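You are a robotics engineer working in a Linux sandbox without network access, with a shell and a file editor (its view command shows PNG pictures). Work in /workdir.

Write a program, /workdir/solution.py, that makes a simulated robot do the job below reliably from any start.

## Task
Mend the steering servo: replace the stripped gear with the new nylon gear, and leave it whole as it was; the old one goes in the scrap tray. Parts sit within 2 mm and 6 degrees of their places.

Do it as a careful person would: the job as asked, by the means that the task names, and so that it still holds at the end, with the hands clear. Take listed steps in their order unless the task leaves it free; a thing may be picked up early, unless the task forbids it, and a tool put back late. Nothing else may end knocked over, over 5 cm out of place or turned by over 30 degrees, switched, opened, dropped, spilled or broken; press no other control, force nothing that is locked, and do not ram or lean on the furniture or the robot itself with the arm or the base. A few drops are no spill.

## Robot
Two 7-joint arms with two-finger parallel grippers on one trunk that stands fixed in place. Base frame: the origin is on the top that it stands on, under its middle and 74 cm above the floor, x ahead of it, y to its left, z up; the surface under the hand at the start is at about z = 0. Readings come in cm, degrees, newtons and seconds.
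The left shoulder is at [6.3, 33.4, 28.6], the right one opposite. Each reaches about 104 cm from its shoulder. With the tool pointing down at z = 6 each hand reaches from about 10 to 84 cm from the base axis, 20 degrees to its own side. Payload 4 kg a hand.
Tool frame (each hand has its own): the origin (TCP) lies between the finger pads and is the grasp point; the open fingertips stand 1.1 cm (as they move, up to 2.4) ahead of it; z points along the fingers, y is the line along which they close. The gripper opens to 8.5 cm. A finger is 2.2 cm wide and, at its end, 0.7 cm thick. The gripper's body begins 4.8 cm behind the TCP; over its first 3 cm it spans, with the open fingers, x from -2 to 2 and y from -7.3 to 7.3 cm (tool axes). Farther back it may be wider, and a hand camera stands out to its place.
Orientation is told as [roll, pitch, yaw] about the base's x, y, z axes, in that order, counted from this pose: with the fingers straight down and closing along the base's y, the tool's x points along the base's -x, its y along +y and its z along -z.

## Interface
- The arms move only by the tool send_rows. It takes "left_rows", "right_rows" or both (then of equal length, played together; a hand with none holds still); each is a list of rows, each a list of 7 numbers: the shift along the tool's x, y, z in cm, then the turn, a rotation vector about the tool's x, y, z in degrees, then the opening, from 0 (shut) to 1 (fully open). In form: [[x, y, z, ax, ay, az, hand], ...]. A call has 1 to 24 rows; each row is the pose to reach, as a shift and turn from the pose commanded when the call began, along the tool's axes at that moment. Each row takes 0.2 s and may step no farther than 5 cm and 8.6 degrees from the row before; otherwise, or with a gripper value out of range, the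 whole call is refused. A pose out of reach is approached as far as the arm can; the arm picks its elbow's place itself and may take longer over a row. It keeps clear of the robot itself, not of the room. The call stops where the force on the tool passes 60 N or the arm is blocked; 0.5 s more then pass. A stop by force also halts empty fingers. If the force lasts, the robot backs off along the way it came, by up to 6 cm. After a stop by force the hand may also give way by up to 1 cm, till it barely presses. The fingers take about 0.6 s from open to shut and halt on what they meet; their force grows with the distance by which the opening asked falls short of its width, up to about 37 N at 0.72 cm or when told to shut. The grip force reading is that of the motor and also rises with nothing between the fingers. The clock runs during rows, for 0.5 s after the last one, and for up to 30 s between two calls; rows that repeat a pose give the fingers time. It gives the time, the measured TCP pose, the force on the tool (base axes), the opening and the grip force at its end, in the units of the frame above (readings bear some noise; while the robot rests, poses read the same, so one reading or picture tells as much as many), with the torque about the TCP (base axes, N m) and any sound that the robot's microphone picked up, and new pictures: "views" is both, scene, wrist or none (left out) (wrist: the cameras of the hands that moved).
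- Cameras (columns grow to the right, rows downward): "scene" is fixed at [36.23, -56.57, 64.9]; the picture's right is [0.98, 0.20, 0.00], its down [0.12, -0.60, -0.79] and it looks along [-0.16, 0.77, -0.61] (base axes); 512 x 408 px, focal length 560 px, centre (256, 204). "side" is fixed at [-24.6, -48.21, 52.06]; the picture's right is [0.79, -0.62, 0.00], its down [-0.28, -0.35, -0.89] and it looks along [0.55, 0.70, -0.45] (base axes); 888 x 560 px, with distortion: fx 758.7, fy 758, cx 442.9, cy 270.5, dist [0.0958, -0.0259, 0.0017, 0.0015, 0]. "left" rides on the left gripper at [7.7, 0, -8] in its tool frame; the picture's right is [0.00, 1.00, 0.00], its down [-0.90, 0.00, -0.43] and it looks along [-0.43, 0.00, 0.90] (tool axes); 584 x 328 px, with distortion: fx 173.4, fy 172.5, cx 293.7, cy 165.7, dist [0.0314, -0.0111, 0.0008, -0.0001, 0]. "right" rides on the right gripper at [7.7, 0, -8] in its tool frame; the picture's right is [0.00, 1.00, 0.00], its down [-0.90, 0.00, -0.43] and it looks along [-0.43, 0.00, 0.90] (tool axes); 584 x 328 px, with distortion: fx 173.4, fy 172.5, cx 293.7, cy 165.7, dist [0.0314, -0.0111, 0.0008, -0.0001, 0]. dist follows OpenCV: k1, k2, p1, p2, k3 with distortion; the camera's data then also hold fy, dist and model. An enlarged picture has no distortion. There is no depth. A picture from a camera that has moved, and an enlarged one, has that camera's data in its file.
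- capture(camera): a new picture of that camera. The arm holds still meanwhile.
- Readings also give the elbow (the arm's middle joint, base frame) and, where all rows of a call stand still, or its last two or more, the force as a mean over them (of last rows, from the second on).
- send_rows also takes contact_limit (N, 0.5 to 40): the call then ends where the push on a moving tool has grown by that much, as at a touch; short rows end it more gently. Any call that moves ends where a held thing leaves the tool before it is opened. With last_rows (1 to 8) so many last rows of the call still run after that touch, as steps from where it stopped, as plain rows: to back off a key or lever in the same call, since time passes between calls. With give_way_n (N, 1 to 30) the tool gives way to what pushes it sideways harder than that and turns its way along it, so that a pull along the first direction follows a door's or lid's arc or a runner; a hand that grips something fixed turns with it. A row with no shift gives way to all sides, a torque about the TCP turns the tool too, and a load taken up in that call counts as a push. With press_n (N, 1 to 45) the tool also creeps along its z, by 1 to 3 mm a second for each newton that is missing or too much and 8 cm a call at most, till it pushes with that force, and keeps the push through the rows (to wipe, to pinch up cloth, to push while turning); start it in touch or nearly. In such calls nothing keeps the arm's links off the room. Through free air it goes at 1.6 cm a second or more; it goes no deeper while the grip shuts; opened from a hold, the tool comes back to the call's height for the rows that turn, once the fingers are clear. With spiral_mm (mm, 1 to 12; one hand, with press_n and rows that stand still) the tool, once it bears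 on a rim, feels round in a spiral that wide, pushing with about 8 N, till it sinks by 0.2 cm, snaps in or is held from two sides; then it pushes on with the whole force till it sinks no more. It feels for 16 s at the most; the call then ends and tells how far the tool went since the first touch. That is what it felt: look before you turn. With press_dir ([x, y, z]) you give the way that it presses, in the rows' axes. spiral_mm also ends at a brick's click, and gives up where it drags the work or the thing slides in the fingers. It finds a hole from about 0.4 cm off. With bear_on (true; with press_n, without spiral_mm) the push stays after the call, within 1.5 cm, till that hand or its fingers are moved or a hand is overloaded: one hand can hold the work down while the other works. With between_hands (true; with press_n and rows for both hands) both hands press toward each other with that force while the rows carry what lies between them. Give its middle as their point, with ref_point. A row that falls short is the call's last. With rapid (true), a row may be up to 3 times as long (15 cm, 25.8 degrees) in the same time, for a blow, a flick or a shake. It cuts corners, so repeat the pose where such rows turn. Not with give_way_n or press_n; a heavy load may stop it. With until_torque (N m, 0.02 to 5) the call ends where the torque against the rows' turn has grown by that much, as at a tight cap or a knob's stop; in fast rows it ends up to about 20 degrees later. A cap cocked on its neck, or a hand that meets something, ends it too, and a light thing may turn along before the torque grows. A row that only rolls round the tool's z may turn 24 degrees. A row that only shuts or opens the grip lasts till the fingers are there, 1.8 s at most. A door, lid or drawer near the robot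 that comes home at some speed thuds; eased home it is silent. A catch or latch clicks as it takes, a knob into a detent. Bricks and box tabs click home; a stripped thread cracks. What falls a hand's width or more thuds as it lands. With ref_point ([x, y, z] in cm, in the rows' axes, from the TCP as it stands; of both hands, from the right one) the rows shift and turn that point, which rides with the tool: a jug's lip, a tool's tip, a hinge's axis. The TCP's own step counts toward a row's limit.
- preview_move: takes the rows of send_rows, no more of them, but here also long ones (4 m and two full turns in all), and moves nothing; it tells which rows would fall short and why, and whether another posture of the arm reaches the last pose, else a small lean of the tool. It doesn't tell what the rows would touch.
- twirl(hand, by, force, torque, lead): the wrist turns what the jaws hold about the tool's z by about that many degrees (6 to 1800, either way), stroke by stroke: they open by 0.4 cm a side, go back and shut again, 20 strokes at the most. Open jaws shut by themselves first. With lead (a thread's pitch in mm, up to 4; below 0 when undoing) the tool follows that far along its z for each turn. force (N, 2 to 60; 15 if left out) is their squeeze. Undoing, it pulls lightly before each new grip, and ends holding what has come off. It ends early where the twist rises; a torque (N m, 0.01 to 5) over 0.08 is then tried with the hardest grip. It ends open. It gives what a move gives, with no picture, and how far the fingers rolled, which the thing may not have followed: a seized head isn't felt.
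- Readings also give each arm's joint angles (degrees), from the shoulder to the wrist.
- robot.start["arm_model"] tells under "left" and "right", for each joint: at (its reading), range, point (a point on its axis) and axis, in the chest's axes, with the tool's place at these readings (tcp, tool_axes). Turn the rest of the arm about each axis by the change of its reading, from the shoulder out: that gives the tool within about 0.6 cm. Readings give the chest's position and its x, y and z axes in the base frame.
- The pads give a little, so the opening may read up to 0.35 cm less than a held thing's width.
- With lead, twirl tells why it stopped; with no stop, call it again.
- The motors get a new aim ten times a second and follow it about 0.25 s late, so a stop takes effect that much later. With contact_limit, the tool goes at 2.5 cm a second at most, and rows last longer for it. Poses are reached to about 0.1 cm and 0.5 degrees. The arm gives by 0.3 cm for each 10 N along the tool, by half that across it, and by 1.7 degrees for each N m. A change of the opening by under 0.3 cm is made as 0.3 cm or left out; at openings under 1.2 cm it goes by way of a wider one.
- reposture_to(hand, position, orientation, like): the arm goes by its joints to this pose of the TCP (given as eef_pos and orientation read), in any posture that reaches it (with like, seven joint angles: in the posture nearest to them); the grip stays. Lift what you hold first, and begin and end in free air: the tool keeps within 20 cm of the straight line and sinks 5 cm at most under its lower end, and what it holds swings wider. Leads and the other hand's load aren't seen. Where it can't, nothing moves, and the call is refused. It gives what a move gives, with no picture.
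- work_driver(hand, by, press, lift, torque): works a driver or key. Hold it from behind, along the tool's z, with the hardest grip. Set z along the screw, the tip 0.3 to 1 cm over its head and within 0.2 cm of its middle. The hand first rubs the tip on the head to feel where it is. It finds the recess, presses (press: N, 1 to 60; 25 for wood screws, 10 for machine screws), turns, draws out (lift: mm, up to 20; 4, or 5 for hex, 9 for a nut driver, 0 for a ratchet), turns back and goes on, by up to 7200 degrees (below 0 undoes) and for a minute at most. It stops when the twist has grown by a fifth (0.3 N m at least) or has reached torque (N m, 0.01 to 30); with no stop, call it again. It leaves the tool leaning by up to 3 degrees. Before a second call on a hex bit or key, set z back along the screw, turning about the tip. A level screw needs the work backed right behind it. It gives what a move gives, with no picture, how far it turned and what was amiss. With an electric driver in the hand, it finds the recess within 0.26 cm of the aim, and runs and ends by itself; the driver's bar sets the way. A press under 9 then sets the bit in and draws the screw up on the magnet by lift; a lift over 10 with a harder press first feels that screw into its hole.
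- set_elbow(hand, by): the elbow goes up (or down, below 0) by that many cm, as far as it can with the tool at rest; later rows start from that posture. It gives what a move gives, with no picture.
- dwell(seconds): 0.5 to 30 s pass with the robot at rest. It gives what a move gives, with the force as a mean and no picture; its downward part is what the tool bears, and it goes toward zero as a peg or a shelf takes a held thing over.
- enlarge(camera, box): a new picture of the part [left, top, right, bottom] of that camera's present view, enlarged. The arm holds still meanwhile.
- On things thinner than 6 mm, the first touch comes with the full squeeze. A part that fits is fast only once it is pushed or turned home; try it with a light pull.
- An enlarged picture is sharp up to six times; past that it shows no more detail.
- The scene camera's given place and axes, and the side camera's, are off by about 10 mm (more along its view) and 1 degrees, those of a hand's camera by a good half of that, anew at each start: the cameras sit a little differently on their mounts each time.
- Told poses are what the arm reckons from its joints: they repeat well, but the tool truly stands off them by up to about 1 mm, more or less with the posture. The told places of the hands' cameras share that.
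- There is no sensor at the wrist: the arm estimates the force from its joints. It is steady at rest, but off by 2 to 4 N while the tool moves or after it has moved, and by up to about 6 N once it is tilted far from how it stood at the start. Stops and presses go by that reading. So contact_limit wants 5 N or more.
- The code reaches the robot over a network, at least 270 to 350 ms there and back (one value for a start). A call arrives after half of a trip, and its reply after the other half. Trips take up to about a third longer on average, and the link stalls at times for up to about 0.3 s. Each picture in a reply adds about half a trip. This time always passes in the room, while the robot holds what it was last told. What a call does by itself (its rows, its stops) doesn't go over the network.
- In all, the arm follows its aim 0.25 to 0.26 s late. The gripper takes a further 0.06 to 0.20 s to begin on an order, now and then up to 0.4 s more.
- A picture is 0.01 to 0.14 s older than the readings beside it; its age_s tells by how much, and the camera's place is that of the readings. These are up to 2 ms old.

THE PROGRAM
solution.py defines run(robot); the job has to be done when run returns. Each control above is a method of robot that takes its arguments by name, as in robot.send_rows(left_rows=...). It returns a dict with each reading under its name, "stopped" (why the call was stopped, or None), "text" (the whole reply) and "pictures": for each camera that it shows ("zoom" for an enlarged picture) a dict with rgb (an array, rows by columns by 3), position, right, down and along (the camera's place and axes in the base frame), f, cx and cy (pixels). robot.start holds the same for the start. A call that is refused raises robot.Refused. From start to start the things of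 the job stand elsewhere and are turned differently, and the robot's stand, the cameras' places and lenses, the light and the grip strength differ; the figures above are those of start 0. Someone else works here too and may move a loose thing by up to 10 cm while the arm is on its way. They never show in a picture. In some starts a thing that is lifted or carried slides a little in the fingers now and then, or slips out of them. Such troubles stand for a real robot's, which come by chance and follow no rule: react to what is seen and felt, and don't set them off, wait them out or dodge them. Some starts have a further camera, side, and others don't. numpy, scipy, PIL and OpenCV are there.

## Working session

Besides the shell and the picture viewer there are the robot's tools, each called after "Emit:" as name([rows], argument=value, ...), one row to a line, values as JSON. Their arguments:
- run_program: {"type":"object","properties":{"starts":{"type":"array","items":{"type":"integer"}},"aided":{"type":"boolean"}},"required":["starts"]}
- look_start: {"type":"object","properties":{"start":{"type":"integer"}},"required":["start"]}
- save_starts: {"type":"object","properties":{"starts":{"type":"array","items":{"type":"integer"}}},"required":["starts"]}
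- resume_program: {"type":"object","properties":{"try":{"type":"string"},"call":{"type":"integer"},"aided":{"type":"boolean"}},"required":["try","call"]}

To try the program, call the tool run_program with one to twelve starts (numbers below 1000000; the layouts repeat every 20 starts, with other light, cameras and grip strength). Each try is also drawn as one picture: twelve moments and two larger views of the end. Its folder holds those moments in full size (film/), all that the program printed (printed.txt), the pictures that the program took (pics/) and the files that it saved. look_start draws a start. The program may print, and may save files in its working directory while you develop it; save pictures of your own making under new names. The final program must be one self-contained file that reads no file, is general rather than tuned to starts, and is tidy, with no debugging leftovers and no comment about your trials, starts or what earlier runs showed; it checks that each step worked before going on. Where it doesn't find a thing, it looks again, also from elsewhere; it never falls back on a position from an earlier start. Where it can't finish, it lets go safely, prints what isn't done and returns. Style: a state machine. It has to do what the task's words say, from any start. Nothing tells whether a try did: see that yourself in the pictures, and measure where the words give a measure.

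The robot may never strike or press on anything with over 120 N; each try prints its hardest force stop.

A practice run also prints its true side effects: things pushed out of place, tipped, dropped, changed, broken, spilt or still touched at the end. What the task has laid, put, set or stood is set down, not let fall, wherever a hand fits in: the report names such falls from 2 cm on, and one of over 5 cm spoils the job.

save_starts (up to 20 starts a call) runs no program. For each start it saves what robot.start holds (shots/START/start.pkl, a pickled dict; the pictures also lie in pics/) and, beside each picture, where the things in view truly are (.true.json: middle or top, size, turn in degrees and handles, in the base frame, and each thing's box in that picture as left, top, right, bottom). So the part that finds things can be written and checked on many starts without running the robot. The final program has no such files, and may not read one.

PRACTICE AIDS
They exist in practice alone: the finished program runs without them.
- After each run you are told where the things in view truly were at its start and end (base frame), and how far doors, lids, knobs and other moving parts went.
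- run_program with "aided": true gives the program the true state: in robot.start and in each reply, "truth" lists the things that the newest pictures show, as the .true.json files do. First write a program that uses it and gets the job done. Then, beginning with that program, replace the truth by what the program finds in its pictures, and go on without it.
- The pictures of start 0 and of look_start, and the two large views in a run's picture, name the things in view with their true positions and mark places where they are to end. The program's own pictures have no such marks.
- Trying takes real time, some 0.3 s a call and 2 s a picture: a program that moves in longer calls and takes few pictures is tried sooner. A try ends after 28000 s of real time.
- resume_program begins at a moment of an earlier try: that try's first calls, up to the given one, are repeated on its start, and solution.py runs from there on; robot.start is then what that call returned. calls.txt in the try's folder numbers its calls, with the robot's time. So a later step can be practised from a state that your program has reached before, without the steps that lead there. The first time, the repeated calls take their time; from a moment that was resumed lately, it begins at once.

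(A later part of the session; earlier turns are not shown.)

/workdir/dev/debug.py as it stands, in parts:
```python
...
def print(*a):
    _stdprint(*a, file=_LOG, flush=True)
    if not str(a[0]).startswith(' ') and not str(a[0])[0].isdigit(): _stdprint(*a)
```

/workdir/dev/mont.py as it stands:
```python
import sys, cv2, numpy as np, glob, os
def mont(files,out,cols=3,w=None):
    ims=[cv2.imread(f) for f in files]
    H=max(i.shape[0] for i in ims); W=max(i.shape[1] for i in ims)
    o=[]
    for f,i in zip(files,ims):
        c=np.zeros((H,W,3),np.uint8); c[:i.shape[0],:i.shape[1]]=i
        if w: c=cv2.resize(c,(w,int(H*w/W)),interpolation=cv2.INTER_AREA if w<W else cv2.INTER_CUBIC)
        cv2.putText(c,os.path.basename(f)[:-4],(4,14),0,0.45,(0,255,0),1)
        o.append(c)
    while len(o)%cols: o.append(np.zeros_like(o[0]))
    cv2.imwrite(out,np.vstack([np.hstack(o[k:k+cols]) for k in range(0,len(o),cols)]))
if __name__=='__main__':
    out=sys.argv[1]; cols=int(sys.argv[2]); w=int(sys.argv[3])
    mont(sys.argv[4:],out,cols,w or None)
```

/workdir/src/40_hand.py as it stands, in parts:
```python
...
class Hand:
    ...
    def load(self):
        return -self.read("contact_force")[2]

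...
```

```bash
cd /workdir && cat dev/debug.py && cat dev/drop.py && cat dev/show.sh && ls runs | tail -40
```

```text
# ---- development hooks (not part of the final program)
import time as _time, pickle as _pickle
np.set_printoptions(precision=2, suppress=True, linewidth=200)
_N = [0]; _EY = [-99]; _J = [None]; _WATCH = ('repair board', 'scrap tray')
def _p(pose): return 'None' if pose is None else '%s yaw %.1f tilt %.1f' % (pose.pos, pose.yaw, pose.tilt)
def _draw(model, pose, view, cover, text):
    im = view.rgb.copy()
    if pose is not None:
        p, d = model.detail.seen(pose, view, cover); idx = list(map(tuple, p)); m = Match(model.detail, pose, view, 0.04, 0.015, cover)
        ok = set(map(tuple, m.points[np.abs(m.errors(pose)) < 1.2])) if len(m.points) else set()
        if len(p):
            px, n = view.normals(pose.out(p), d @ pose.rot.T)
            for q, nn, i in zip(px, n, idx):
                t = vec(nn[1], -nn[0]) * 1.2
                cv2.line(im, tuple(((q - t) * 16).astype(int)), tuple(((q + t) * 16).astype(int)), (0, 255, 0) if i in ok else (255, 0, 255), 1, cv2.LINE_AA, 4)
    cv2.putText(im, text, (4, 320), 0, 0.5, (255, 255, 0), 1)
    return im
_locate = locate
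def locate(model, view, guesses, radius, slack, cover=()):
    t = _time.process_time(); fit = _locate(model, view, guesses, radius, slack, cover); share, pose = fit.share, fit.pose; _N[0] += 1
    print('      L%03d n=%d share %.2f %s (%.1fs)' % (_N[0], len(guesses), share, _p(pose), _time.process_time() - t))
    cv2.imwrite('L%03d.jpg' % _N[0], _draw(model, pose, view, cover, '%.2f' % share)[..., ::-1])
    pl = lambda p: (p.pos, p.rot)
    bl = lambda c: [(pl(f), [(b.round, b.half, b.centre) for b in bs]) for f, bs in c]
    b = _J[0].bench
    _pickle.dump(dict(rgb=cv2.imencode('.png', view.rgb)[1], f=view.f, centre=view.centre, pose=pl(view.pose), told=pl(view.told), vcover=bl(view.cover), guesses=[pl(g) for g in guesses], radius=radius, slack=slack, cover=bl(cover), share=share, result=pose and pl(pose),
                      name=next((t.name for t in b.things if t.model is model), 'servo'), seated=[p.name for p in b.seated()], held=_J[0].part.name if _J[0].part and _J[0].part.host is _J[0].hand else None), open('L%03d.pkl' % _N[0], 'wb'))
    return fit
_solve = solve_mount
def solve_mount(s):
    r = _solve(s); print('      mount', r[0].pos, turn_vector(r[0].rot), _p(r[1]), 'misfit %.3f' % r[2]); return r
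_send = Hand.send
def _dsend(self, poses, **o):
    r = _send(self, poses, **o); t = self.reading['text']
    extra = [l for l in t.split('\n') if not l.startswith(('t:', 'left_', 'right_', 'chest')) and 'joints allow' not in l and 'stops so far' not in l]
    F = self.read('contact_force')
    b = _J[0].bench.board
    if b:
        e = self.read('elbow'); y = b.into(e)[1]; w = self.pose.out(WRIST_HEIGHT * UP)
        if y > _EY[0] + 0.5 or y > 24: _EY[0] = max(y, _EY[0]); print('      elbow', self.side, e, 'y %.1f' % y, 'shoulder y %.1f' % b.into(self.shoulder)[1], 'wrist', w, 'span %.0f' % norm(w - self.shoulder), 'tilt %.0f' % self.pose.tilt)
    if extra or o or norm(F) > 5 or not r:
        print('      send', o or '', 'at', self.pose.pos, 'err', self.pose.pos - poses[-1].pos, 'F', F, 'w', self.opening, extra or '')
    return r
Hand.send = _dsend
_reaches = Hand.reaches
def _dreach(self, goal, h):
    n = len(self.barred); r = _reaches(self, goal, h)
    if len(self.barred) > n: print('      unreachable', _p(goal))
    return r
Hand.reaches = _dreach
def _wrap_state(name):
    f = getattr(Repair, name)
    def g(self):
        _J[0] = self; t = _time.process_time()
        if name != 'choose': print('%6.1f %s %s %s -> %s' % (self.hand.reading['t'], name.upper(), self.hand.side, self.bench.lost()[0].name if name == 'search' else self.part and self.part.name, self.host and self.host.name))
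        if 'truth' in self.robot.start and name in ('recover', 'abandon'):
            print('      TRUE', *['%s %s %s %s;' % (x['name'], x['centre'], x.get('yaw'), x.get('tilt')) for x in self.robot.capture(camera='scene')['truth'] if 'centre' in x and x['name'] not in _WATCH])
        r = f(self)
        if name == 'search': print('      leaflet', vec(*self.bench.leaflet))
        if name == 'survey': print('      board', _p(self.bench.board), 'rest', _p(self.other.pose))
        if name == 'plan' and self.way: print('      grasp', _p(self.grasp_pose()), 'berth', _p(self.berth_pose()), 'goal', _p(self.berth_pose() @ self.way.grasp), 'lift', self.way.lift, '(%.1fs)' % (_time.process_time() - t))
        return r
    setattr(Repair, name, g)
for _s in State:
    if _s is not State.DONE: _wrap_state(_s.name.lower())
_fit = Repair.fit
def _dfit(self, thing, view, guesses, radius):
    r = _fit(self, thing, view, guesses, radius)
    if r and thing.host: print('         %s in %s: %s' % (thing.name, getattr(thing.host, 'name', 'hand'), _p(thing.place)), thing.place.lean if thing.host is self.hand else '')
    return r
Repair.fit = _dfit
_LOG = open('log.txt', 'w'); _stdprint = print
def print(*a):
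    _stdprint(*a, file=_LOG, flush=True)
    if not str(a[0]).startswith(' ') and not str(a[0])[0].isdigit(): _stdprint(*a)


# ---- development: let one part fall on its way, to practise the recovery
_CASES = [('servo horn', None), ('output gear', 'peg'), ('nylon gear', 'servo'), ('gear cover', None), ('output gear', 'servo'), ('stripped gear', 'scrap tray'), ('servo horn', 'servo'), ('gear cover', 'servo')]
_DROPPED = []
_carry = Repair.carry
def _dcarry(self):
    rng = np.random.default_rng(int(self.robot.start['pictures']['scene']['rgb'].sum()))
    case = _CASES[rng.integers(len(_CASES))] if _ONLY is None else _CASES[_ONLY[rng.integers(len(_ONLY))]]
    if not _DROPPED and case == (self.part.name, self.host and self.host.name):
        _DROPPED.append(1); hand = self.hand
        goal = self.set_pose(); R = hand.route(Pose(at_height(goal.pos, TRAVEL_HEIGHT), goal.rot), 3.0)
        k = max(1, int(len(R) * rng.uniform(0.15, 0.85))); rows = hand.rows(R[:k + 2][:20])
        for r in rows[hand.side + '_rows'][k - 1:]: r[6] += 1.8 / 8.5
        hand.reading = self.robot.send_rows(**rows); hand.aim = R[:k + 2][:20][-1]
        hand.send([hand.aim] * 3)
        print('DROP', case)
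    return _carry(self)
Repair.carry = _dcarry
_ONLY = None
#!/bin/bash
# show.sh RUN [from] [to]: compact log
f=/workdir/runs/$1/log.txt; [ -f $f ] || f=/workdir/runs/$1/printed.txt
sed -e 's/"stopped in row \([0-9]*\) (\(.*\) hand): the force on the tool changed.*got"/touch r\1/' -e "s/{'contact_limit': \(.*\)} at/cl\1 at/" -e 's/ ([0-9.]*s)$//' -e 's/^   */ /' $f | awk -v a=${2:-0} -v b=${3:-99999} '{ if ($2 ~ /^[A-Z]+$/ && $1+0==$1) t=$1; if (t>=a && t<=b) print }' | cut -c1-220
033_start4
034_start2
035_start140
035_start141
035_start142
035_start143
035_start144
035_start145
035_start146
035_start148
035_start149
035_start150
035_start151
035_start152
036_start130
036_start141
036_start142
036_start149
036_start150
036_start153
036_start154
036_start155
037_start131
037_start132
037_start133
037_start134
037_start135
037_start136
037_start137
037_start142
037_start154
037_start155
040_start138
040_start139
040_start140
040_start143
040_start144
040_start145
040_start146
040_start155
```

```bash
cd /workdir && ls runs/040_start143 | head -30; grep -n "elbow" runs/040_start143/log.txt | awk '{print}' | tail -150 | cut -c1-230 | sed -n 1,5p; grep -n "stopped\|force" runs/040_start143/log.txt | cut -c1-220 | head -20
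```

```text
L001.jpg
L001.pkl
L002.jpg
L002.pkl
L003.jpg
L003.pkl
L004.jpg
L004.pkl
L005.jpg
L005.pkl
L006.jpg
L006.pkl
L007.jpg
L007.pkl
L008.jpg
L008.pkl
L009.jpg
L009.pkl
L010.jpg
L010.pkl
L011.jpg
L011.pkl
L012.jpg
L012.pkl
L013.jpg
L013.pkl
L014.jpg
L014.pkl
L015.jpg
L015.pkl
2:      elbow left [ 2.77 28.29 70.31] y -35.9 shoulder y -37.0 wrist [12.4  57.73 75.98] span 54 tilt 0
5:      elbow right [ 14.71 -31.29  69.72] y 12.6 shoulder y 7.5 wrist [21.06 -0.51 68.02] span 54 tilt 0
6:      elbow right [ 17.09 -30.1   69.09] y 13.6 shoulder y 7.5 wrist [21.09 -0.6  59.04] span 47 tilt 0
7:      elbow right [ 18.12 -31.4   68.92] y 14.3 shoulder y 6.4 wrist [28.14 -3.3  59.  ] span 48 tilt 0
8:      elbow right [ 22.01 -29.31  67.3 ] y 15.9 shoulder y 6.4 wrist [28.14 -3.17 50.93] span 44 tilt 0
58:      send {'contact_limit': 6.0} at [31.73 16.02  3.83] err [ 0.05 -0.    1.99] F [-0.5 -1.7  5.2] w 2.55 ["stopped in row 7 (right hand): the force on the tool changed by as much as was asked; the commanded pose now
78:      send {'contact_limit': 6.0} at [ 18.85 -13.86   3.9 ] err [ 0.   -0.02  1.9 ] F [-3.1 -2.3  2.4] w 3.54 ["stopped in row 7 (right hand): the force on the tool changed by as much as was asked; the commanded pose 
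99:      send {'contact_limit': 6.0} at [16.54 -6.09  4.65] err [ 0.   -0.03  0.58] F [-2.1 -1.5  5.4] w 2.21 ["stopped in row 18 (right hand): the force on the tool changed by as much as was asked; the commanded pose no
142:      send  at [33.91 -7.28 20.54] err [-0.76  0.67  0.54] F [-1.7 -0.7  2.5] w 1.22 ['the right upper arm leant on something, up to 63 N', 'hardest press of base, trunk or arm so far: 61 N', 'stopped in row 2 (right
171:      send {'contact_limit': 6.0} at [32.8   1.04  6.19] err [-0.    0.02  2.16] F [-2.  0.  3.] w 3.43 ['hardest press of base, trunk or arm so far: 61 N', "stopped in row 3 (right hand): the force on the tool chang
191:      send {'contact_limit': 6.0} at [32.05  1.34  6.38] err [-0.    0.04  2.13] F [-1.1  1.6  3.6] w 3.43 ['hardest press of base, trunk or arm so far: 61 N', "stopped in row 5 (right hand): the force on the tool ch
228:      send {'contact_limit': 6.0} at [35.04  7.54  4.47] err [-0.03  0.05  1.41] F [-2.  -2.3  3.9] w 2.21 ['hardest press of base, trunk or arm so far: 61 N', "stopped in row 13 (right hand): the force on the tool c
305:      send {'contact_limit': 6.0} at [25.44 -5.82  8.47] err [-0.    0.03  0.63] F [-1.9 -1.9  3.1] w 2.21 ['hardest press of base, trunk or arm so far: 61 N', "stopped in row 19 (right hand): the force on the tool c
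341:      send {'contact_limit': 6.0} at [27.24 -4.15  8.37] err [ 0.01 -0.06  1.03] F [-0.5 -1.3  3.9] w 3.47 ['hardest press of base, trunk or arm so far: 61 N', "stopped in row 14 (right hand): the force on the tool c
343:      send {'contact_limit': 6.0} at [27.27 -4.08  8.37] err [ 0.03 -0.03  0.99] F [-3.  -1.5  3.5] w 3.47 ['hardest press of base, trunk or arm so far: 61 N', "stopped in row 7 (right hand): the force on the tool ch
345:      send {'contact_limit': 6.0} at [27.17 -4.09  8.39] err [-0.   -0.03  1.  ] F [-2.6 -1.5  2.9] w 3.47 ['hardest press of base, trunk or arm so far: 61 N', "stopped in row 6 (right hand): the force on the tool ch
347:      send {'contact_limit': 6.0} at [27.22 -4.04  8.4 ] err [-0.01 -0.03  1.02] F [-2.8  0.   4.2] w 3.47 ['hardest press of base, trunk or arm so far: 61 N', "stopped in row 7 (right hand): the force on the tool ch
349:      send {'contact_limit': 6.0} at [27.37 -4.11  8.4 ] err [0.03 0.01 0.95] F [-2.8 -2.5  3.4] w 3.47 ['hardest press of base, trunk or arm so far: 61 N', "stopped in row 6 (right hand): the force on the tool chang
351:      send {'contact_limit': 6.0} at [27.15 -4.16  8.06] err [-0.01  0.01  0.7 ] F [-2.  -0.9  4.2] w 3.47 ['hardest press of base, trunk or arm so far: 61 N', "stopped in row 9 (right hand): the force on the tool ch
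390:      send {'contact_limit': 6.0} at [25.83 -5.39 10.55] err [0.   0.05 0.65] F [-2.4  0.6  3.5] w 2.55 ['hardest press of base, trunk or arm so far: 61 N', "stopped in row 15 (right hand): the force on the tool chan
```

```bash
cd /workdir && sed -n 1,10p runs/040_start143/log.txt | cut -c1-200; echo ...; sed -n 118,172p runs/040_start143/log.txt | cut -c1-330
```

```text
   0.0 SURVEY right None -> None
      elbow left [ 2.77 28.29 70.31] y -35.9 shoulder y -37.0 wrist [12.4  57.73 75.98] span 54 tilt 0
      board [26.03  0.47  0.  ] yaw -131.6 tilt 0.0 rest [12.44 57.69 44.98] yaw 135.0 tilt 0.1
   0.0 SEARCH right servo -> None
      elbow right [ 14.71 -31.29  69.72] y 12.6 shoulder y 7.5 wrist [21.06 -0.51 68.02] span 54 tilt 0
      elbow right [ 17.09 -30.1   69.09] y 13.6 shoulder y 7.5 wrist [21.09 -0.6  59.04] span 47 tilt 0
      elbow right [ 18.12 -31.4   68.92] y 14.3 shoulder y 6.4 wrist [28.14 -3.3  59.  ] span 48 tilt 0
      elbow right [ 22.01 -29.31  67.3 ] y 15.9 shoulder y 6.4 wrist [28.14 -3.17 50.93] span 44 tilt 0
      L001 n=60 share 0.78 [27.11 -4.07  1.26] yaw -136.3 tilt 0.9 (3.8s)
      leaflet [13.91 -0.13]
...
 194.4 GRASP right stripped gear -> scrap tray
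      send {'contact_limit': 6.0} at [26.7  -4.55  8.11] err [ 0.03 -0.03  0.  ] F [-2.7 -1.5  4.2] w 3.4 
      elbow right [ 35.2  -25.31  57.9 ] y 23.2 shoulder y 6.5 wrist [32.94  3.24 44.94] span 49 tilt 0
DROP ('stripped gear', 'scrap tray')
 210.1 CARRY right stripped gear -> scrap tray
CARRY: the stripped gear left the fingers
 210.1 RECOVER right stripped gear -> scrap tray
      TRUE steering servo [27.1, -4.2, 4.2] -137.0 0; brass gear [28.3, -3.1, 6.0] -137.0 0; nylon gear [20.5, 4.1, 1.9] 103.0 0; output gear [16.8, -5.7, 3.3] -134.0 0; gear cover [18.9, -13.8, 2.4] -141.0 0; blue servo horn [31.8, 16.0, 1.8] -120.0 0; stripped gear [31.5, 0.7, 2.3] -75.0 65; leaflet [45.3, -14.7, 13.3] -139.0 
 210.1 SEARCH right stripped gear -> scrap tray
      L042 n=132 share 0.37 [30.75  0.71  2.23] yaw 35.8 tilt 68.7 (3.4s)
      L043 n=62 share 0.41 [30.71  0.6   1.95] yaw 93.4 tilt 66.1 (2.4s)
      elbow right [ 35.41 -28.19  58.29] y 25.2 shoulder y 6.5 wrist [41.27  1.83 50.98] span 55 tilt 0
      L044 n=124 share 0.43 [40.93  2.04  1.52] yaw -120.0 tilt 102.6 (2.4s)
      elbow right [ 34.   -30.31  59.9 ] y 25.6 shoulder y 6.5 wrist [39.16 -0.63 51.03] span 52 tilt 0
      L045 n=124 share 0.30 [40.46  1.49  1.2 ] yaw 38.3 tilt 84.6 (1.4s)
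      elbow right [ 31.49 -31.01  62.  ] y 24.1 shoulder y 6.5 wrist [39.14 -0.64 59.07] span 56 tilt 0
      elbow right [ 28.   -40.41  63.71] y 27.9 shoulder y 6.6 wrist [30.66 -9.42 58.91] span 46 tilt 0
      elbow right [ 30.82 -38.71  62.1 ] y 28.9 shoulder y 6.6 wrist [30.18 -9.21 51.19] span 41 tilt 1
      send  at [30.61 -9.37 20.19] err [-0.08  0.09  0.19] F [-0.7 -0.4  4.8] w 1.22 ['the right upper arm leant on something, up to 53 N', 'hardest press of base, trunk or arm so far: 53 N']
      L046 n=124 share 0.13 [30.09 -9.67  2.36] yaw 37.2 tilt 89.6 (1.1s)
      elbow right [ 32.31 -37.1   61.19] y 28.9 shoulder y 6.6 wrist [32.31 -7.31 51.28] span 44 tilt 1
      send  at [32.67 -7.45 20.28] err [-0.02  0.1   0.28] F [-3.3 -0.3  2.1] w 1.22 ['the right upper arm leant on something, up to 61 N', 'hardest press of base, trunk or arm so far: 61 N']
      L047 n=124 share 0.32 [28.99 -6.22  1.13] yaw 49.5 tilt 72.8 (2.0s)
      elbow right [ 32.31 -36.99  61.19] y 28.8 shoulder y 6.6 wrist [33.31 -7.12 51.53] span 44 tilt 1
      send  at [33.91 -7.28 20.54] err [-0.76  0.67  0.54] F [-1.7 -0.7  2.5] w 1.22 ['the right upper arm leant on something, up to 63 N', 'hardest press of base, trunk or arm so far: 61 N', 'stopped in row 2 (right hand): the arm was blocked (upper arm on something outside); the commanded pose is now the measured one']
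SEARCH: the right hand did not get where it was sent
 260.8 RECOVER right stripped gear -> scrap tray
      TRUE steering servo [27.1, -4.2, 4.2] -137.0 0; brass gear [28.3, -3.1, 6.0] -137.0 0; nylon gear [20.5, 4.1, 1.9] 103.0 0; output gear [16.8, -5.7, 3.3] -134.0 0; gear cover [18.9, -13.8, 2.4] -141.0 0; blue servo horn [31.8, 16.0, 1.8] -120.0 0; stripped gear [31.5, 0.7, 2.3] -75.0 65; leaflet [45.3, -14.7, 13.3] -139.0 
 260.8 SEARCH right stripped gear -> scrap tray
      elbow right [ 35.79 -27.01  57.72] y 24.9 shoulder y 6.6 wrist [32.82  3.67 51.48] span 51 tilt 0
      send  at [32.69  3.58 20.48] err [-0.03 -0.03 -0.06] F [-1.1 -1.3  2.4] w 1.22 ['the right upper arm leant on something, up to 13 N', 'hardest press of base, trunk or arm so far: 61 N']
      elbow right [ 35.9  -26.89  57.61] y 24.9 shoulder y 6.6 wrist [32.84  3.66 50.98] span 51 tilt 0
      send  at [32.71  3.57 19.98] err [-0.01 -0.04 -0.02] F [-1.9 -0.8  1.6] w 1.22 ['hardest press of base, trunk or arm so far: 61 N']
      L048 n=132 share 0.37 [31.22  0.7   3.14] yaw -130.4 tilt 84.5 (3.0s)
      send  at [32.7   3.56 28.  ] err [-0.02 -0.04  0.  ] F [-1.2 -0.6  0.1] w 1.22 ['hardest press of base, trunk or arm so far: 61 N']
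      send  at [21.79 -0.71 27.95] err [ 0.01 -0.05 -0.05] F [-1.6  0.2  2.7] w 1.22 ['hardest press of base, trunk or arm so far: 61 N']
      elbow right [ 32.3  -30.62  61.3 ] y 24.5 shoulder y 6.5 wrist [31.48  0.72 58.94] span 52 tilt 0
      send  at [31.51  0.67 27.94] err [ 0.03 -0.08 -0.04] F [-2.1  0.3  1.6] w 1.22 ['hardest press of base, trunk or arm so far: 61 N']
      elbow right [ 34.89 -29.4   59.  ] y 25.7 shoulder y 6.5 wrist [31.41  0.76 50.98] span 48 tilt 0
      send  at [31.44  0.71 19.98] err [-0.04 -0.04 -0.02] F [-1.9  0.3  3.7] w 1.22 ['hardest press of base, trunk or arm so far: 61 N']
      L049 n=62 share 0.54 [30.7   0.56  2.  ] yaw 96.0 tilt 68.0 (3.0s)
      leaflet [13.91 -0.13]
 282.8 PLAN right stripped gear -> scrap tray
      grasp [32.7   1.08  3.98] yaw -166.2 tilt 21.0 berth [35.05  7.2   2.23] yaw 22.2 tilt 34.0 goal [35.39  6.63  4.97] yaw 120.0 tilt 13.0 lift 0.0 (2.7s)
 282.8 APPROACH right stripped gear -> scrap tray
      send  at [32.7   1.05 19.96] err [ 0.   -0.03 -0.03] F [-2.   0.5  2.7] w 1.22 ['hardest press of base, trunk or arm so far: 61 N']
      send  at [32.71  1.12 14.02] err [0.01 0.04 0.02] F [-2.5 -0.5  2.6] w 1.22 ['hardest press of base, trunk or arm so far: 61 N']
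      send  at [32.71  1.12 14.02] err [0.01 0.03 0.01] F [-2.4 -0.7  2.5] w 3.43 ['hardest press of base, trunk or arm so far: 61 N']
      L050 n=1 share 0.62 [30.71  0.6   1.89] yaw 92.6 tilt 65.8 (2.0s)
      send  at [32.84  1.12  8.06] err [0.06 0.06 0.04] F [-2.7 -0.3  2.5] w 3.43 ['hardest press of base, trunk or arm so far: 61 N']
      L051 n=1 share 0.65 [30.7   0.55  1.88] yaw 92.7 tilt 65.4 (2.1s)
 300.5 GRASP right stripped gear -> scrap tray
      send  at [32.8   1.01  6.51] err [-0.01 -0.02 -0.02] F [-0.8  0.1  2.8] w 3.43 ['hardest press of base, trunk or arm so far: 61 N']
      send {'contact_limit': 6.0} at [32.8   1.04  6.19] err [-0.    0.02  2.16] F [-2.  0.  3.] w 3.43 ['hardest press of base, trunk or arm so far: 61 N', "stopped in row 3 (right hand): the force on the tool changed by as much as was asked; the commanded pose now lies on the row's line, as far along as the tool got"]
GRASP: the fingers met something on their way to the stripped gear
```

```bash
cd /workdir && for r in runs/040_*; do echo $r $(grep "board \[" $r/log.txt | head -1 | cut -c1-70); grep "elbow" $r/log.txt | awk '{for(i=1;i<=NF;i++) if($i=="y" && $(i-1)!="shoulder"){print $(i+1), $0}}' | sort -n | tail -1 | cut -c1-160; done; python - <<'E'
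import pickle
s=pickle.load(open('/workdir/shots/1003/start.pkl','rb'))
import numpy as np
np.set_printoptions(precision=2,suppress=True)
for k,v in s['arm_model']['right'].items(): print(k,np.array(v))
print(s['text'][:3000])
E
```

```text
runs/040_start138 board [27.4 4.41 0. ] yaw -96.8 tilt 0.0 rest [12.15 57.58 4
21.9       elbow right [ 43.81 -38.11  46.31] y 21.9 shoulder y -16.3 wrist [ 48.76 -12.76  28.37] span 48 tilt 39
runs/040_start139 board [30.1 7.54 0. ] yaw -134.4 tilt 0.0 rest [12.61 57.69
8.3       elbow right [ 13.19 -21.6   68.4 ] y 8.3 shoulder y 11.7 wrist [25.02  6.78 61.87] span 55 tilt 0
runs/040_start140 board [24.65 6.73 0. ] yaw -87.1 tilt 0.0 rest [12.13 57.58 4
0.4       elbow right [ 27.69 -14.52  59.51] y 0.4 shoulder y -22.4 wrist [37.67  9.27 41.58] span 55 tilt 19
runs/040_start143 board [26.03 0.47 0. ] yaw -131.6 tilt 0.0 rest [12.44 57.69
28.9       elbow right [ 32.31 -37.1   61.19] y 28.9 shoulder y 6.6 wrist [32.31 -7.31 51.28] span 44 tilt 1
runs/040_start144 board [19.53 3.7 0. ] yaw -93.0 tilt 0.0 rest [12.34 57.68 4
4.3       elbow right [ 23.   -18.89  64.42] y 4.3 shoulder y -12.2 wrist [21.26  9.48 51.01] span 51 tilt 0
runs/040_start145 board [30.04 8.9 0. ] yaw -137.2 tilt 0.0 rest [12.9 56.85
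14.1       elbow right [ 19.68 -19.3   65.91] y 14.1 shoulder y 15.2 wrist [32.68  8.42 58.97] span 58 tilt 0
runs/040_start146 board [31.74 10.37 0. ] yaw -128.6 tilt 0.0 rest [12.51 57.64
25.9       elbow right [ 38.81 -22.19  52.61] y 25.9 shoulder y 8.0 wrist [45.77 -2.5  29.07] span 50 tilt 36
runs/040_start155 board [34.84 4.99 0. ] yaw -133.2 tilt 0.0 rest [12.06 57.44
24.7       elbow right [ 43.41 -20.51  43.37] y 24.7 shoulder y 6.1 wrist [53.02  4.69 27.34] span 60 tilt 43
at [-18.93  17.8  -55.87  84.6   14.7   85.33 143.12]
range [[-175.  175.]
 [-126.  126.]
 [-175.  175.]
 [   2.  145.]
 [-175.  175.]
 [-117.  117.]
 [-175.  175.]]
point [[  6.   -33.   -12.83]
 [  5.83 -33.51   0.  ]
 [ 11.7  -36.2   20.03]
 [ 17.43 -37.78  40.23]
 [ 33.69 -24.83  38.7 ]
 [ 42.13 -18.48  37.84]
 [ 42.13 -18.46  21.09]]
axis [[ 0.    0.    1.  ]
 [ 0.32  0.95  0.  ]
 [-0.29  0.1  -0.95]
 [-0.56  0.79  0.25]
 [-0.8  -0.6   0.08]
 [-0.6   0.8   0.  ]
 [-0.   -0.    1.  ]]
slides [False False False False False False False]
tcp [ 42.13 -18.46   6.89]
tool_axes [[-1.  0. -0.]
 [ 0.  1.  0.]
 [ 0.  0. -1.]]
t: 0.0
left_eef_pos: [43.87, 13.69, 29.1]
left_orientation: [0.0, 0.0, 0.0]
left_contact_force: [0.0, 0.0, 0.0]
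left_moment: [0.0, 0.0, 0.0]
left_grip_width: 8.51
left_grasp_force: 0.1
left_joint angles: [0.2, 21.2, -37.9, 88.1, 13.3, 75.2, 140.3]
left_elbow: [20.88, 33.62, 67.88]
right_eef_pos: [42.11, -18.47, 35.44]
right_orientation: [0.0, 0.0, 0.0]
right_contact_force: [0.0, 0.0, 0.0]
right_moment: [0.0, 0.0, 0.0]
right_grip_width: 8.51
right_grasp_force: 0.0
right_joint angles: [-18.9, 17.8, -55.9, 84.6, 14.7, 85.3, 143.1]
right_elbow: [17.39, -37.8, 68.8]
chest position: [0.0, -0.01, 28.58]
chest axes: [[1.0, 0.0, 0.0], [0.0, 1.0, 0.0], [0.0, 0.0, 1.0]]
```

```bash
cd /workdir && grep -l "leant" runs/*/log.txt runs/*/printed.txt 2>/dev/null; grep -n "DROP" runs/040_start155/log.txt; dev/show.sh 040_start155 80 400 | grep -v elbow | cut -c1-200 | head -120
```

```text
runs/035_start143/log.txt
runs/037_start155/log.txt
runs/040_start143/log.txt
67:DROP ('gear cover', None)
 81.3 GRASP right servo horn -> None
 send cl6.0 at [39.95  9.99 10.57] err [-0.03 -0.02 -0.01] F [-0.5  0.9  2.4] w 3.72 
 91.5 CARRY right servo horn -> None
 L023 n=1 share 0.88 [49.15 20.38 11.26] yaw -129.5 tilt 4.3
 servo horn in hand: [ 0.07  0.   -2.77] yaw 110.6 tilt 4.2 [ 4.16  0.68 -0.  ]
 93.5 ALIGN right servo horn -> None
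 L024 n=1 share 0.84 [49.11 20.11  4.09] yaw -130.1 tilt 0.2
 servo horn in hand: [-0.05  0.06 -2.85] yaw 110.5 tilt 4.2 [ 4.16  0.8  -0.  ]
 98.5 LAY right servo horn -> None
 send cl6.0 at [48.95 20.15  4.38] err [-0.02  0.03 -0.03] F [-0.4 -0.3  1.3] w 2.6 
 send cl6.0 at [49.   20.17  3.78] err [0.03 0.05 1.77] F [-0.9  1.   3.8] w 2.6 [touch r10]
 104.8 RELEASE right servo horn -> None
 L025 n=1 share 0.90 [49.13 20.35  1.07] yaw -130.2 tilt 0.2
 109.7 PLAN right gear cover -> None
 grasp [41.15 11.46  7.98] yaw -129.0 tilt 0.0 berth [29.85  6.69  1.1 ] yaw -120.0 tilt 0.0 goal [29.85  6.69  3.9 ] yaw -120.0 tilt 0.0 lift 0.0
 109.7 APPROACH right gear cover -> None
 L026 n=1 share 0.73 [41.01 11.32  1.1 ] yaw -129.2 tilt 0.0
 L027 n=1 share 0.82 [41.11 11.46  5.14] yaw -129.0 tilt 1.1
 gear cover in servo: [-0.2  -0.01  4.08] yaw 0.1 tilt 0.0 
 116.7 GRASP right gear cover -> None
 send cl6.0 at [41.12 11.48  7.88] err [ 0.01 -0.   -0.09] F [-0.6 -0.5  2.3] w 4.64 
 send  at [41.13 11.43  9.2 ] err [ 0.02 -0.05 -0.02] F [-2.2 -0.9 -1.4] w 3.48 ['heard: pop']
DROP ('gear cover', None)
 134.5 CARRY right gear cover -> None
CARRY: the gear cover left the fingers
 134.5 RECOVER right gear cover -> None
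 TRUE steering servo [40.9, 11.1, 4.2] -129.0 0; nylon gear [22.3, 12.2, 0.8] -149.0 0; output gear [39.8, 9.7, 7.1] -128.0 0; gear cover [29.0, 12.4, 2.4] -107.0 180; blue servo horn [49.1, 20.2, 1.8
 134.5 SEARCH right gear cover -> None
 L028 n=360 share 0.19 [24.78  0.66  1.07] yaw 62.9 tilt 1.1
 L029 n=720 share 0.89 [29.08 12.5   3.56] yaw -122.0 tilt 179.5
 leaflet [13.22 -0.03]
 146.9 PLAN right output gear -> peg
 grasp [39.68  9.69  8.57] yaw -129.1 tilt 0.0 berth [25.49  1.59  1.6 ] yaw -120.0 tilt 0.0 goal [25.29  1.25  4.67] yaw -120.0 tilt 0.0 lift 0.0
 146.9 APPROACH right output gear -> peg
 L030 n=1 share 0.63 [41.   11.14  1.1 ] yaw -129.2 tilt 0.0
 L031 n=1 share 0.82 [39.92  9.84  5.58] yaw -124.6 tilt 0.1
 output gear in servo: [ 1.72 -0.02  4.4 ] yaw 4.5 tilt 0.0 
 154.9 PLAN right output gear -> peg
 grasp [39.64  9.5   8.57] yaw -129.1 tilt 0.0 berth [25.49  1.59  1.6 ] yaw -115.5 tilt 0.0 goal [25.29  1.25  4.67] yaw -120.0 tilt 0.0 lift 0.0
 154.9 APPROACH right output gear -> peg
 L032 n=1 share 0.60 [40.99 11.12  1.1 ] yaw -129.2 tilt 0.0
 L033 n=1 share 0.83 [39.91  9.83  5.59] yaw -124.7 tilt 0.0
 output gear in servo: [ 1.73 -0.02  4.4 ] yaw 4.5 tilt 0.0 
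 158.9 GRASP right output gear -> peg
 send cl6.0 at [39.64  9.47  8.58] err [ 0.03 -0.02  0.  ] F [-0.7  0.8  1.3] w 3.41 
 170.1 CARRY right output gear -> peg
 L034 n=1 share 0.85 [25.46  1.55  1.1 ] yaw 9.0 tilt 0.0
 L035 n=1 share 0.68 [25.47  1.67 10.86] yaw -115.0 tilt 0.7
 output gear in hand: [-0.42  0.1  -3.08] yaw 4.9 tilt 0.8 [-0.35  0.76  0.  ]
 172.4 ALIGN right output gear -> peg
 L036 n=1 share 0.72 [25.46  1.62  3.19] yaw -115.6 tilt 0.1
 output gear in hand: [-0.42  0.09 -3.06] yaw 4.9 tilt 0.8 [-0.35  0.7   0.  ]
 177.7 INSERT right output gear -> peg
 send cl6.0 at [25.2   1.29  4.67] err [ 0.03 -0.01  0.59] F [ 0.  -1.5  1.4] w 2.27 [touch r18]
 182.0 VERIFY right output gear -> peg
 L037 n=1 share 0.75 [25.48  1.58  1.68] yaw -115.6 tilt 0.1
 output gear in hand: [-0.42  0.07 -2.99] yaw 4.9 tilt 0.7 [-0.29  0.66  0.  ]
 182.0 RELEASE right output gear -> peg
 L038 n=1 share 0.87 [25.49  1.62  1.77] yaw -115.6 tilt 0.1
 output gear in peg: [-0.    0.01  0.5 ] yaw -115.5 tilt 0.0 
 187.7 PLAN right stripped gear -> scrap tray
 grasp [40.74 10.81  8.11] yaw -129.2 tilt 0.0 berth [29.88 -5.79  1.88] yaw -60.0 tilt 0.0 goal [30.08 -6.14  4.49] yaw -60.0 tilt 0.0 lift 0.0
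 187.7 APPROACH right stripped gear -> scrap tray
 L039 n=1 share 0.65 [40.98 11.12  1.1 ] yaw -129.0 tilt 0.0
 L040 n=1 share 0.67 [40.98 11.15  5.49] yaw -115.3 tilt 0.1
 stripped gear in servo: [-0.03 -0.02  4.4 ] yaw 13.8 tilt 0.0 
 192.8 PLAN right stripped gear -> scrap tray
 grasp [40.73 10.85  8.11] yaw -129.1 tilt 0.0 berth [29.88 -5.79  1.88] yaw -46.2 tilt 0.0 goal [30.08 -6.14  4.49] yaw -60.0 tilt 0.0 lift 0.0
 192.8 APPROACH right stripped gear -> scrap tray
 L041 n=1 share 0.65 [40.96 11.14  1.1 ] yaw -128.8 tilt 0.0
 L042 n=1 share 0.69 [40.94 11.16  5.5 ] yaw -115.2 tilt 0.1
 stripped gear in servo: [-0.   -0.02  4.4 ] yaw 13.7 tilt 0.0 
 197.4 GRASP right stripped gear -> scrap tray
 send cl6.0 at [40.65 10.83  8.07] err [-0.04 -0.01 -0.02] F [-0.4 -0.5  1.1] w 3.45 
 209.0 CARRY right stripped gear -> scrap tray
 L043 n=60 share 0.82 [29.93 -5.76  1.06] yaw 26.9 tilt 2.6
 L044 n=1 share 0.80 [29.89 -5.81  1.12] yaw 26.5 tilt 0.1
 L045 n=1 share 0.76 [29.91 -5.83 11.48] yaw -57.2 tilt 1.6
 stripped gear in hand: [-0.3   0.09 -2.53] yaw 2.6 tilt 1.8 [ 1.27  1.23 -0.  ]
 211.8 PLAN right stripped gear -> scrap tray
 grasp [29.98 -6.13 14.01] yaw -59.8 tilt 0.2 berth [29.89 -5.81  1.92] yaw -57.4 tilt 0.0 goal [29.98 -6.04  4.46] yaw -60.0 tilt 1.8 lift 0.0
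 211.8 CARRY right stripped gear -> scrap tray
 L046 n=60 share 0.79 [29.87 -5.75  1.07] yaw 26.1 tilt 3.1
 L047 n=1 share 0.68 [29.91 -5.76  1.15] yaw 26.4 tilt 0.3
 L048 n=1 share 0.77 [29.87 -5.72 11.52] yaw -57.3 tilt 0.1
 stripped gear in hand: [-0.34  0.11 -2.49] yaw 2.6 tilt 1.8 [ 1.3  1.3 -0. ]
 215.1 ALIGN right stripped gear -> scrap tray
 L049 n=1 share 0.79 [29.87 -5.78  4.97] yaw -57.3 tilt 0.3
 stripped gear in hand: [-0.33  0.07 -2.45] yaw 2.6 tilt 2.0 [ 1.47  1.34 -0.  ]
 220.7 LAY right stripped gear -> scrap tray
 send cl6.0 at [30.08 -6.03  4.87] err [ 0.03 -0.04  0.02] F [-0.9  0.3  1.5] w 2.24 
 send cl6.0 at [30.12 -5.96  3.99] err [0.07 0.03 1.54] F [-1.2 -0.1  1.9] w 2.24 [touch r11]
 227.1 RELEASE right stripped gear -> scrap tray
 L050 n=60 share 0.81 [29.95 -5.73  1.07] yaw 27.1 tilt 3.5
 L051 n=1 share 0.77 [29.9  -5.79  1.13] yaw 26.6 tilt 0.2
 L052 n=1 share 0.74 [30.   -5.71  1.5 ] yaw -58.0 tilt 0.3
 stripped gear in scrap tray: [0.12 0.03 0.36] yaw -84.6 tilt 0.1 
 231.9 PLAN right nylon gear -> servo
 grasp [22.75 12.02  2.61] yaw -29.4 tilt 0.0 berth [40.96 11.15  5.5 ] yaw -115.2 tilt 0.0 goal [40.7  10.84  8.11] yaw -129.0 tilt 0.0 lift 0.0
 231.9 APPROACH right nylon gear -> servo
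 L053 n=1 share 0.92 [22.36 12.28  0.13] yaw -15.6 tilt 0.3
 L054 n=1 share 0.95 [22.39 12.22  0.03] yaw -15.7 tilt 0.2
 240.2 GRASP right nylon gear -> servo
 send cl6.0 at [22.71 12.01  2.56] err [-0.04 -0.   -0.04] F [-0.2 -0.1  1. ] w 3.41 
 251.7 CARRY right nylon gear -> servo
 L055 n=1 share 0.55 [40.99 11.1   1.1 ] yaw -129.2 tilt 0.0
 L056 n=1 share 0.74 [41.13 11.21 11.32] yaw -115.3 tilt 0.4
 nylon gear in hand: [-0.49  0.09 -2.65] yaw 13.6 tilt 0.6 [ 0.5   0.38 -0.  ]
 255.3 ALIGN right nylon gear -> servo
 L057 n=1 share 0.73 [40.98 11.12  7.77] yaw -115.3 tilt 0.2
 nylon gear in hand: [-0.53  0.07 -2.63] yaw 13.5 tilt 0.7 [ 0.53  0.42 -0.  ]
 260.1 INSERT right nylon gear -> servo
 send cl6.0 at [40.62 10.77  8.1 ] err [-0.01  0.02  0.54] F [-0.9  0.4  1.6] w 2.27 [touch r4]
 266.5 VERIFY right nylon gear -> servo
 L058 n=1 share 0.73 [40.99 11.14  5.48] yaw -115.1 tilt 0.3
 nylon gear in hand: [-0.54  0.07 -2.62] yaw 13.7 tilt 0.7 [ 0.63  0.3  -0.  ]
 266.5 RELEASE right nylon gear -> servo
 L059 n=1 share 0.66 [40.98 11.14  1.1 ] yaw -129.1 tilt 0.0
 L060 n=1 share 0.86 [41.01 11.17  5.52] yaw -115.2 tilt 0.1
 nylon gear in servo: [-0.03 -0.    4.4 ] yaw 13.9 tilt 0.0 
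```

```bash
cd /workdir && dev/show.sh 040_start155 300 900 | grep -v elbow | cut -c1-200 | head -150
```

```text
 302.2 VERIFY right output gear -> servo
 L066 n=1 share 0.69 [39.88  9.8   5.48] yaw -124.4 tilt 0.1
 output gear in hand: [-0.41  0.09 -3.02] yaw 4.5 tilt 0.1 [ 0.06 -0.02  0.  ]
 302.2 RELEASE right output gear -> servo
 L067 n=1 share 0.61 [40.99 11.17  1.1 ] yaw -129.3 tilt 0.0
 L068 n=1 share 0.83 [39.9   9.88  5.55] yaw -124.3 tilt 0.0
 output gear in servo: [ 1.71 -0.03  4.4 ] yaw 4.8 tilt 0.0 
 307.3 PLAN right gear cover -> servo
 grasp [28.93 12.01  3.77] yaw -106.7 tilt 42.0 berth [32.55  4.63  5.11] yaw 0.0 tilt 90.0 goal [32.75  4.63  5.63] yaw 180.0 tilt 47.9 lift 0.0
 307.3 APPROACH right gear cover -> None
 L069 n=1 share 0.77 [29.11 12.48  3.67] yaw 131.7 tilt 178.9
 L070 n=1 share 0.72 [29.13 12.46  3.67] yaw -27.8 tilt 178.9
 321.8 GRASP right gear cover -> None
 send cl6.0 at [28.94 11.97  3.78] err [-0.03 -0.01 -0.  ] F [-1.3 -0.2  0.9] w 4.64 
 336.6 CARRY right gear cover -> None
 L071 n=1 share 0.52 [28.7   4.71 17.77] yaw -8.5 tilt 93.8
 gear cover in hand: [ 1.04 -0.01 -1.83] yaw 154.5 tilt 140.8 [ 36.29 136.09  -0.  ]
 342.8 PLAN right gear cover -> None
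 grasp [30.76  4.71 18.23] yaw -180.0 tilt 48.0 berth [30.14  4.63  5.19] yaw 176.6 tilt 90.0 goal [28.08  4.32  5.53] yaw 11.5 tilt 51.2 lift 0.0
 342.8 CARRY right gear cover -> None
 L072 n=1 share 0.66 [30.95  4.81 17.82] yaw -1.0 tilt 87.3
 gear cover in hand: [ 0.25 -0.2  -1.03] yaw -16.9 tilt 138.4 [ 23.9  136.31  -0.  ]
 357.1 PLAN right gear cover -> None
 grasp [29.97  4.89 18.25] yaw 11.6 tilt 51.2 berth [30.14  4.63  5.17] yaw -2.5 tilt 90.0 goal [29.19  4.75  5.65] yaw 7.9 tilt 48.5 lift 0.0
 357.1 CARRY right gear cover -> None
 L073 n=1 share 0.52 [36.55  5.73 17.84] yaw -163.7 tilt 90.5
 gear cover in hand: [ 3.27  0.02 -4.32] yaw -177.9 tilt 42.6 [  7.66 -41.86   0.  ]
 361.7 PLAN right gear cover -> None
 grasp [31.18  5.09 18.22] yaw 8.2 tilt 48.9 berth [31.35  4.63  1.1 ] yaw -177.9 tilt 0.0 goal [31.78  5.29  6.46] yaw 0.0 tilt 42.6 lift 0.0
 361.7 CARRY right gear cover -> None
 L074 n=1 share 0.71 [33.67  4.51 12.67] yaw -178.0 tilt 6.4
 gear cover in hand: [ 3.43  0.1  -4.46] yaw 179.6 tilt 42.0 [  0.32 -42.01   0.  ]
 368.4 PLAN right gear cover -> None
 grasp [34.08  5.08 18.25] yaw -0.0 tilt 42.4 berth [31.35  4.63  1.1 ] yaw 179.6 tilt 0.0 goal [31.78  4.56  6.71] yaw 0.0 tilt 42.0 lift 0.0
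 368.4 CARRY right gear cover -> None
 L075 n=1 share 0.68 [33.63  4.68  8.37] yaw 179.6 tilt 0.6
 gear cover in hand: [ 3.44  0.14 -4.48] yaw 179.5 tilt 42.5 [  0.21 -42.52   0.  ]
 373.3 ALIGN right gear cover -> None
 L076 n=1 share 0.66 [31.32  4.55  4.1 ] yaw 179.6 tilt 0.2
 gear cover in hand: [ 3.42  0.11 -4.45] yaw 179.5 tilt 42.8 [  0.06 -42.79   0.  ]
 378.1 LAY right gear cover -> None
 send cl6.0 at [31.8   4.52  7.04] err [-0.07  0.   -0.03] F [ 1.3 -0.5  1.8] w 3.48 
 send cl6.0 at [31.88  4.56  4.67] err [ 0.01  0.04 -0.  ] F [0.8 1.3 2.3] w 3.48 
LAY: the gear cover did not come to rest in its place
 387.5 RECOVER right gear cover -> None
 TRUE steering servo [40.9, 11.1, 4.2] -129.0 0; brass gear [42.0, 12.4, 6.0] -129.0 0; nylon gear [40.9, 11.1, 6.3] 111.0 0; output gear [39.8, 9.8, 7.1] -128.0 0; gear cover [31.3, 4.5, 2.9] 0.0 175
 392.8 PLAN right gear cover -> None
 grasp [31.86  4.48 14.01] yaw 0.0 tilt 43.0 berth [31.35  4.63  1.1 ] yaw 179.5 tilt 0.0 goal [31.86  4.52  6.69] yaw 0.0 tilt 42.8 lift 0.0
 392.8 CARRY right gear cover -> None
 L077 n=1 share 0.83 [33.11  4.41 11.36] yaw 26.1 tilt 173.0
 gear cover in hand: [ 1.08 -0.05 -2.55] yaw -4.5 tilt 144.1 [  6.67 143.93  -0.  ]
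 394.5 PLAN right gear cover -> None
 grasp [34.05  4.46 13.97] yaw 0.1 tilt 42.7 berth [30.14  4.63  5.12] yaw -0.5 tilt 90.0 goal [27.44  4.61  5.75] yaw 2.0 tilt 54.1 lift 0.0
 394.5 CARRY right gear cover -> None
 L078 n=1 share 0.60 [31.66  4.68 17.58] yaw -0.3 tilt 88.0
 gear cover in hand: [ 0.88 -0.06 -2.36] yaw -4.5 tilt 142.1 [  7.02 141.88  -0.  ]
 405.5 ALIGN right gear cover -> None
 L079 n=1 share 0.66 [30.27  4.66  8.13] yaw -9.0 tilt 92.0
 gear cover in hand: [ 1.05 -0.02 -2.47] yaw -28.8 tilt 143.2 [ 39.48 137.64  -0.  ]
ALIGN: the gear cover slid in the fingers
 415.0 RECOVER right gear cover -> None
 TRUE steering servo [40.9, 11.1, 4.2] -129.0 0; brass gear [42.0, 12.4, 6.0] -129.0 0; nylon gear [40.9, 11.1, 6.3] 111.0 0; output gear [39.8, 9.8, 7.1] -128.0 0; gear cover [29.9, 4.6, 8.5] 24.0 93
 420.8 PLAN right gear cover -> None
 grasp [27.76  4.64 14.05] yaw 2.3 tilt 52.1 berth [30.14  4.63  5.22] yaw -4.7 tilt 90.0 goal [27.56  4.26  5.84] yaw 12.0 tilt 53.6 lift 0.0
 420.8 CARRY right gear cover -> None
 L080 n=1 share 0.61 [36.89  6.13 17.65] yaw -160.0 tilt 86.5
 gear cover in hand: [ 4.11  0.19 -6.47] yaw -178.1 tilt 34.2 [  7.03 -33.47   0.  ]
 424.1 PLAN right gear cover -> None
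 grasp [29.37  4.76 18.22] yaw 11.7 tilt 53.5 berth [31.35  4.63  1.1 ] yaw -178.1 tilt 0.0 goal [31.48  5.33  8.73] yaw -0.0 tilt 34.2 lift 0.0
 424.1 CARRY right gear cover -> None
 L081 n=1 share 0.68 [34.44  4.62 10.83] yaw -177.8 tilt 2.0
 gear cover in hand: [ 4.48  0.23 -6.03] yaw -177.6 tilt 35.9 [  8.39 -34.87   0.  ]
CARRY: the spot on the board is not free
 433.9 RECOVER right gear cover -> None
 TRUE steering servo [40.9, 11.1, 4.2] -129.0 0; brass gear [42.0, 12.4, 6.0] -129.0 0; nylon gear [40.9, 11.1, 6.3] 111.0 0; output gear [39.8, 9.8, 7.1] -128.0 0; gear cover [33.8, 4.9, 16.1] 2.0 17
 433.9 PLAN right gear cover -> None
 grasp [34.04  5.21 18.3 ] yaw 0.2 tilt 34.3 berth [34.6   2.99  1.1 ] yaw 162.4 tilt 0.0 goal [34.65  3.82  8.56] yaw -20.0 tilt 35.9 lift 0.0
 433.9 CARRY right gear cover -> None
 L082 n=1 share 0.64 [37.11  1.66  6.42] yaw 162.3 tilt 7.8
 gear cover in hand: [ 4.73 -0.01 -6.  ] yaw 179.9 tilt 34.6 [  0.25 -34.56   0.  ]
CARRY: the spot on the board is not free
 439.9 RECOVER right gear cover -> None
 TRUE steering servo [40.9, 11.1, 4.2] -129.0 0; brass gear [42.0, 12.4, 6.0] -129.0 0; nylon gear [40.9, 11.1, 6.3] 111.0 0; output gear [39.8, 9.8, 7.1] -128.0 0; gear cover [36.7, 2.5, 11.9] -17.0 
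 439.9 PLAN right gear cover -> None
PLAN: there is no way to move the gear cover
 439.9 ABANDON right gear cover -> None
 TRUE steering servo [40.9, 11.1, 4.2] -129.0 0; brass gear [42.0, 12.4, 6.0] -129.0 0; nylon gear [40.9, 11.1, 6.3] 111.0 0; output gear [39.8, 9.8, 7.1] -128.0 0; gear cover [36.7, 2.5, 11.9] -17.0 
 439.9 WITHDRAW right gear cover -> None
 send cl6.0 at [36.93  2.86  4.68] err [-0.05  0.04  4.68] F [ 0.8 -0.5  2.7] w 3.48 [touch r10]
 462.0 REPORT right gear cover -> None
Not done: the gear cover is not in the servo; the servo horn is not in the servo
```

```bash
cd /workdir && cat dev/rp.py; cat dev/ed.py; python dev/mont.py /tmp/m.png 3 584 runs/040_start155/L07{1,2,3,5,7,8,9}.jpg runs/040_start155/L080.jpg runs/040_start155/L081.jpg
```

```text
import glob,pickle,json,sys,time
exec(''.join(open(f).read() for f in sorted(glob.glob('/workdir/src/*.py'))))
np.set_printoptions(precision=2,suppress=True,linewidth=200)
def P(t): return Pose(*t) if t is not None else None
def _p(pose): return 'None' if pose is None else '%s yaw %.1f tilt %.1f' % (pose.pos, pose.yaw, pose.tilt)
def BL(c):
    out=[]
    for f,bs in c:
        L=[]
        for r,h,ce in bs:
            b=Block(1.0,0,1); b.round,b.half,b.centre=r,h,ce; L.append(b)
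        out.append((P(f),L))
    return out
B=Bench()
def load(fn):
    d=pickle.load(open(fn,'rb'))
    told=P(d['told'])
    v=View(dict(rgb=cv2.imdecode(d['rgb'],1),position=told.pos,right=told.rot[:,0],down=told.rot[:,1],along=told.rot[:,2],f=d['f'],cx=d['centre'][0]+.5,cy=d['centre'][1]+.5),cover=BL(d['vcover']))
    v.pose=P(d['pose'])
    for p in B.parts:
        p.host,p.place=(B.servo,p.home) if p.name in d['seated'] else (None,None)
    th=next(t for t in B.things if t.name==d['name'])
    d.update(view=v,thing=th,model=B.appearance(th),guesses=[P(g) for g in d['guesses']],cover=BL(d['cover']),result=P(d['result']))
    return d
def draw(model, pose, view, cover, text, k=1):
    im = cv2.resize(view.rgb,None,fx=k,fy=k,interpolation=cv2.INTER_CUBIC)
    if pose is not None:
        p, d = model.detail.seen(pose, view, cover); idx = list(map(tuple, p)); m = Match(model.detail, pose, view, 0.04, 0.015, cover)
        ok = set(map(tuple, m.points[np.abs(m.errors(pose)) < 1.2])) if len(m.points) else set()
        if len(p):
            px, n = view.normals(pose.out(p), d @ pose.rot.T); px=(px+.5)*k-.5
            for q, nn, i in zip(px, n, idx):
                t = vec(nn[1], -nn[0]) * 1.2*k
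                cv2.line(im, tuple(((q - t) * 16).astype(int)), tuple(((q + t) * 16).astype(int)), (0, 255, 0) if i in ok else (255, 0, 255), 1, cv2.LINE_AA, 4)
    cv2.putText(im, text, (4, im.shape[0]-7), 0, 0.5, (255, 255, 0), 1)
    return im
if __name__=='__main__':
    for fn in sys.argv[1:]:
        d=load(fn); t=time.time(); f=locate(d['model'],d['view'],d['guesses'],d['radius'],d['slack'],d['cover'])
        dd = 9 if f.pose is None or d['result'] is None else norm(f.pose.pos-d['result'].pos)
        if len(sys.argv)<12 or dd>0.05 or abs(f.share-d['share'])>0.06: print(fn[-22:],d['name'],'n',len(d['guesses']),'was %.2f'%d['share'],_p(d['result']),'| now %.2f'%f.share,_p(f.pose),'%.1fs'%(time.time()-t))
def sub(p, old, new, n=1):
    p='/workdir/src/'+p if not p.startswith('/') else p
    s=open(p).read()
    assert s.count(old)>=1, (p, old)
    assert n==0 or s.count(old)==n, (p, s.count(old), old)
    open(p,'w').write(s.replace(old,new))
def between(p, a, b, new):
    p='/workdir/src/'+p if not p.startswith('/') else p
    s=open(p).read(); i=s.index(a); j=s.index(b,i+1) if b else len(s)
    open(p,'w').write(s[:i]+new+s[j:])
```

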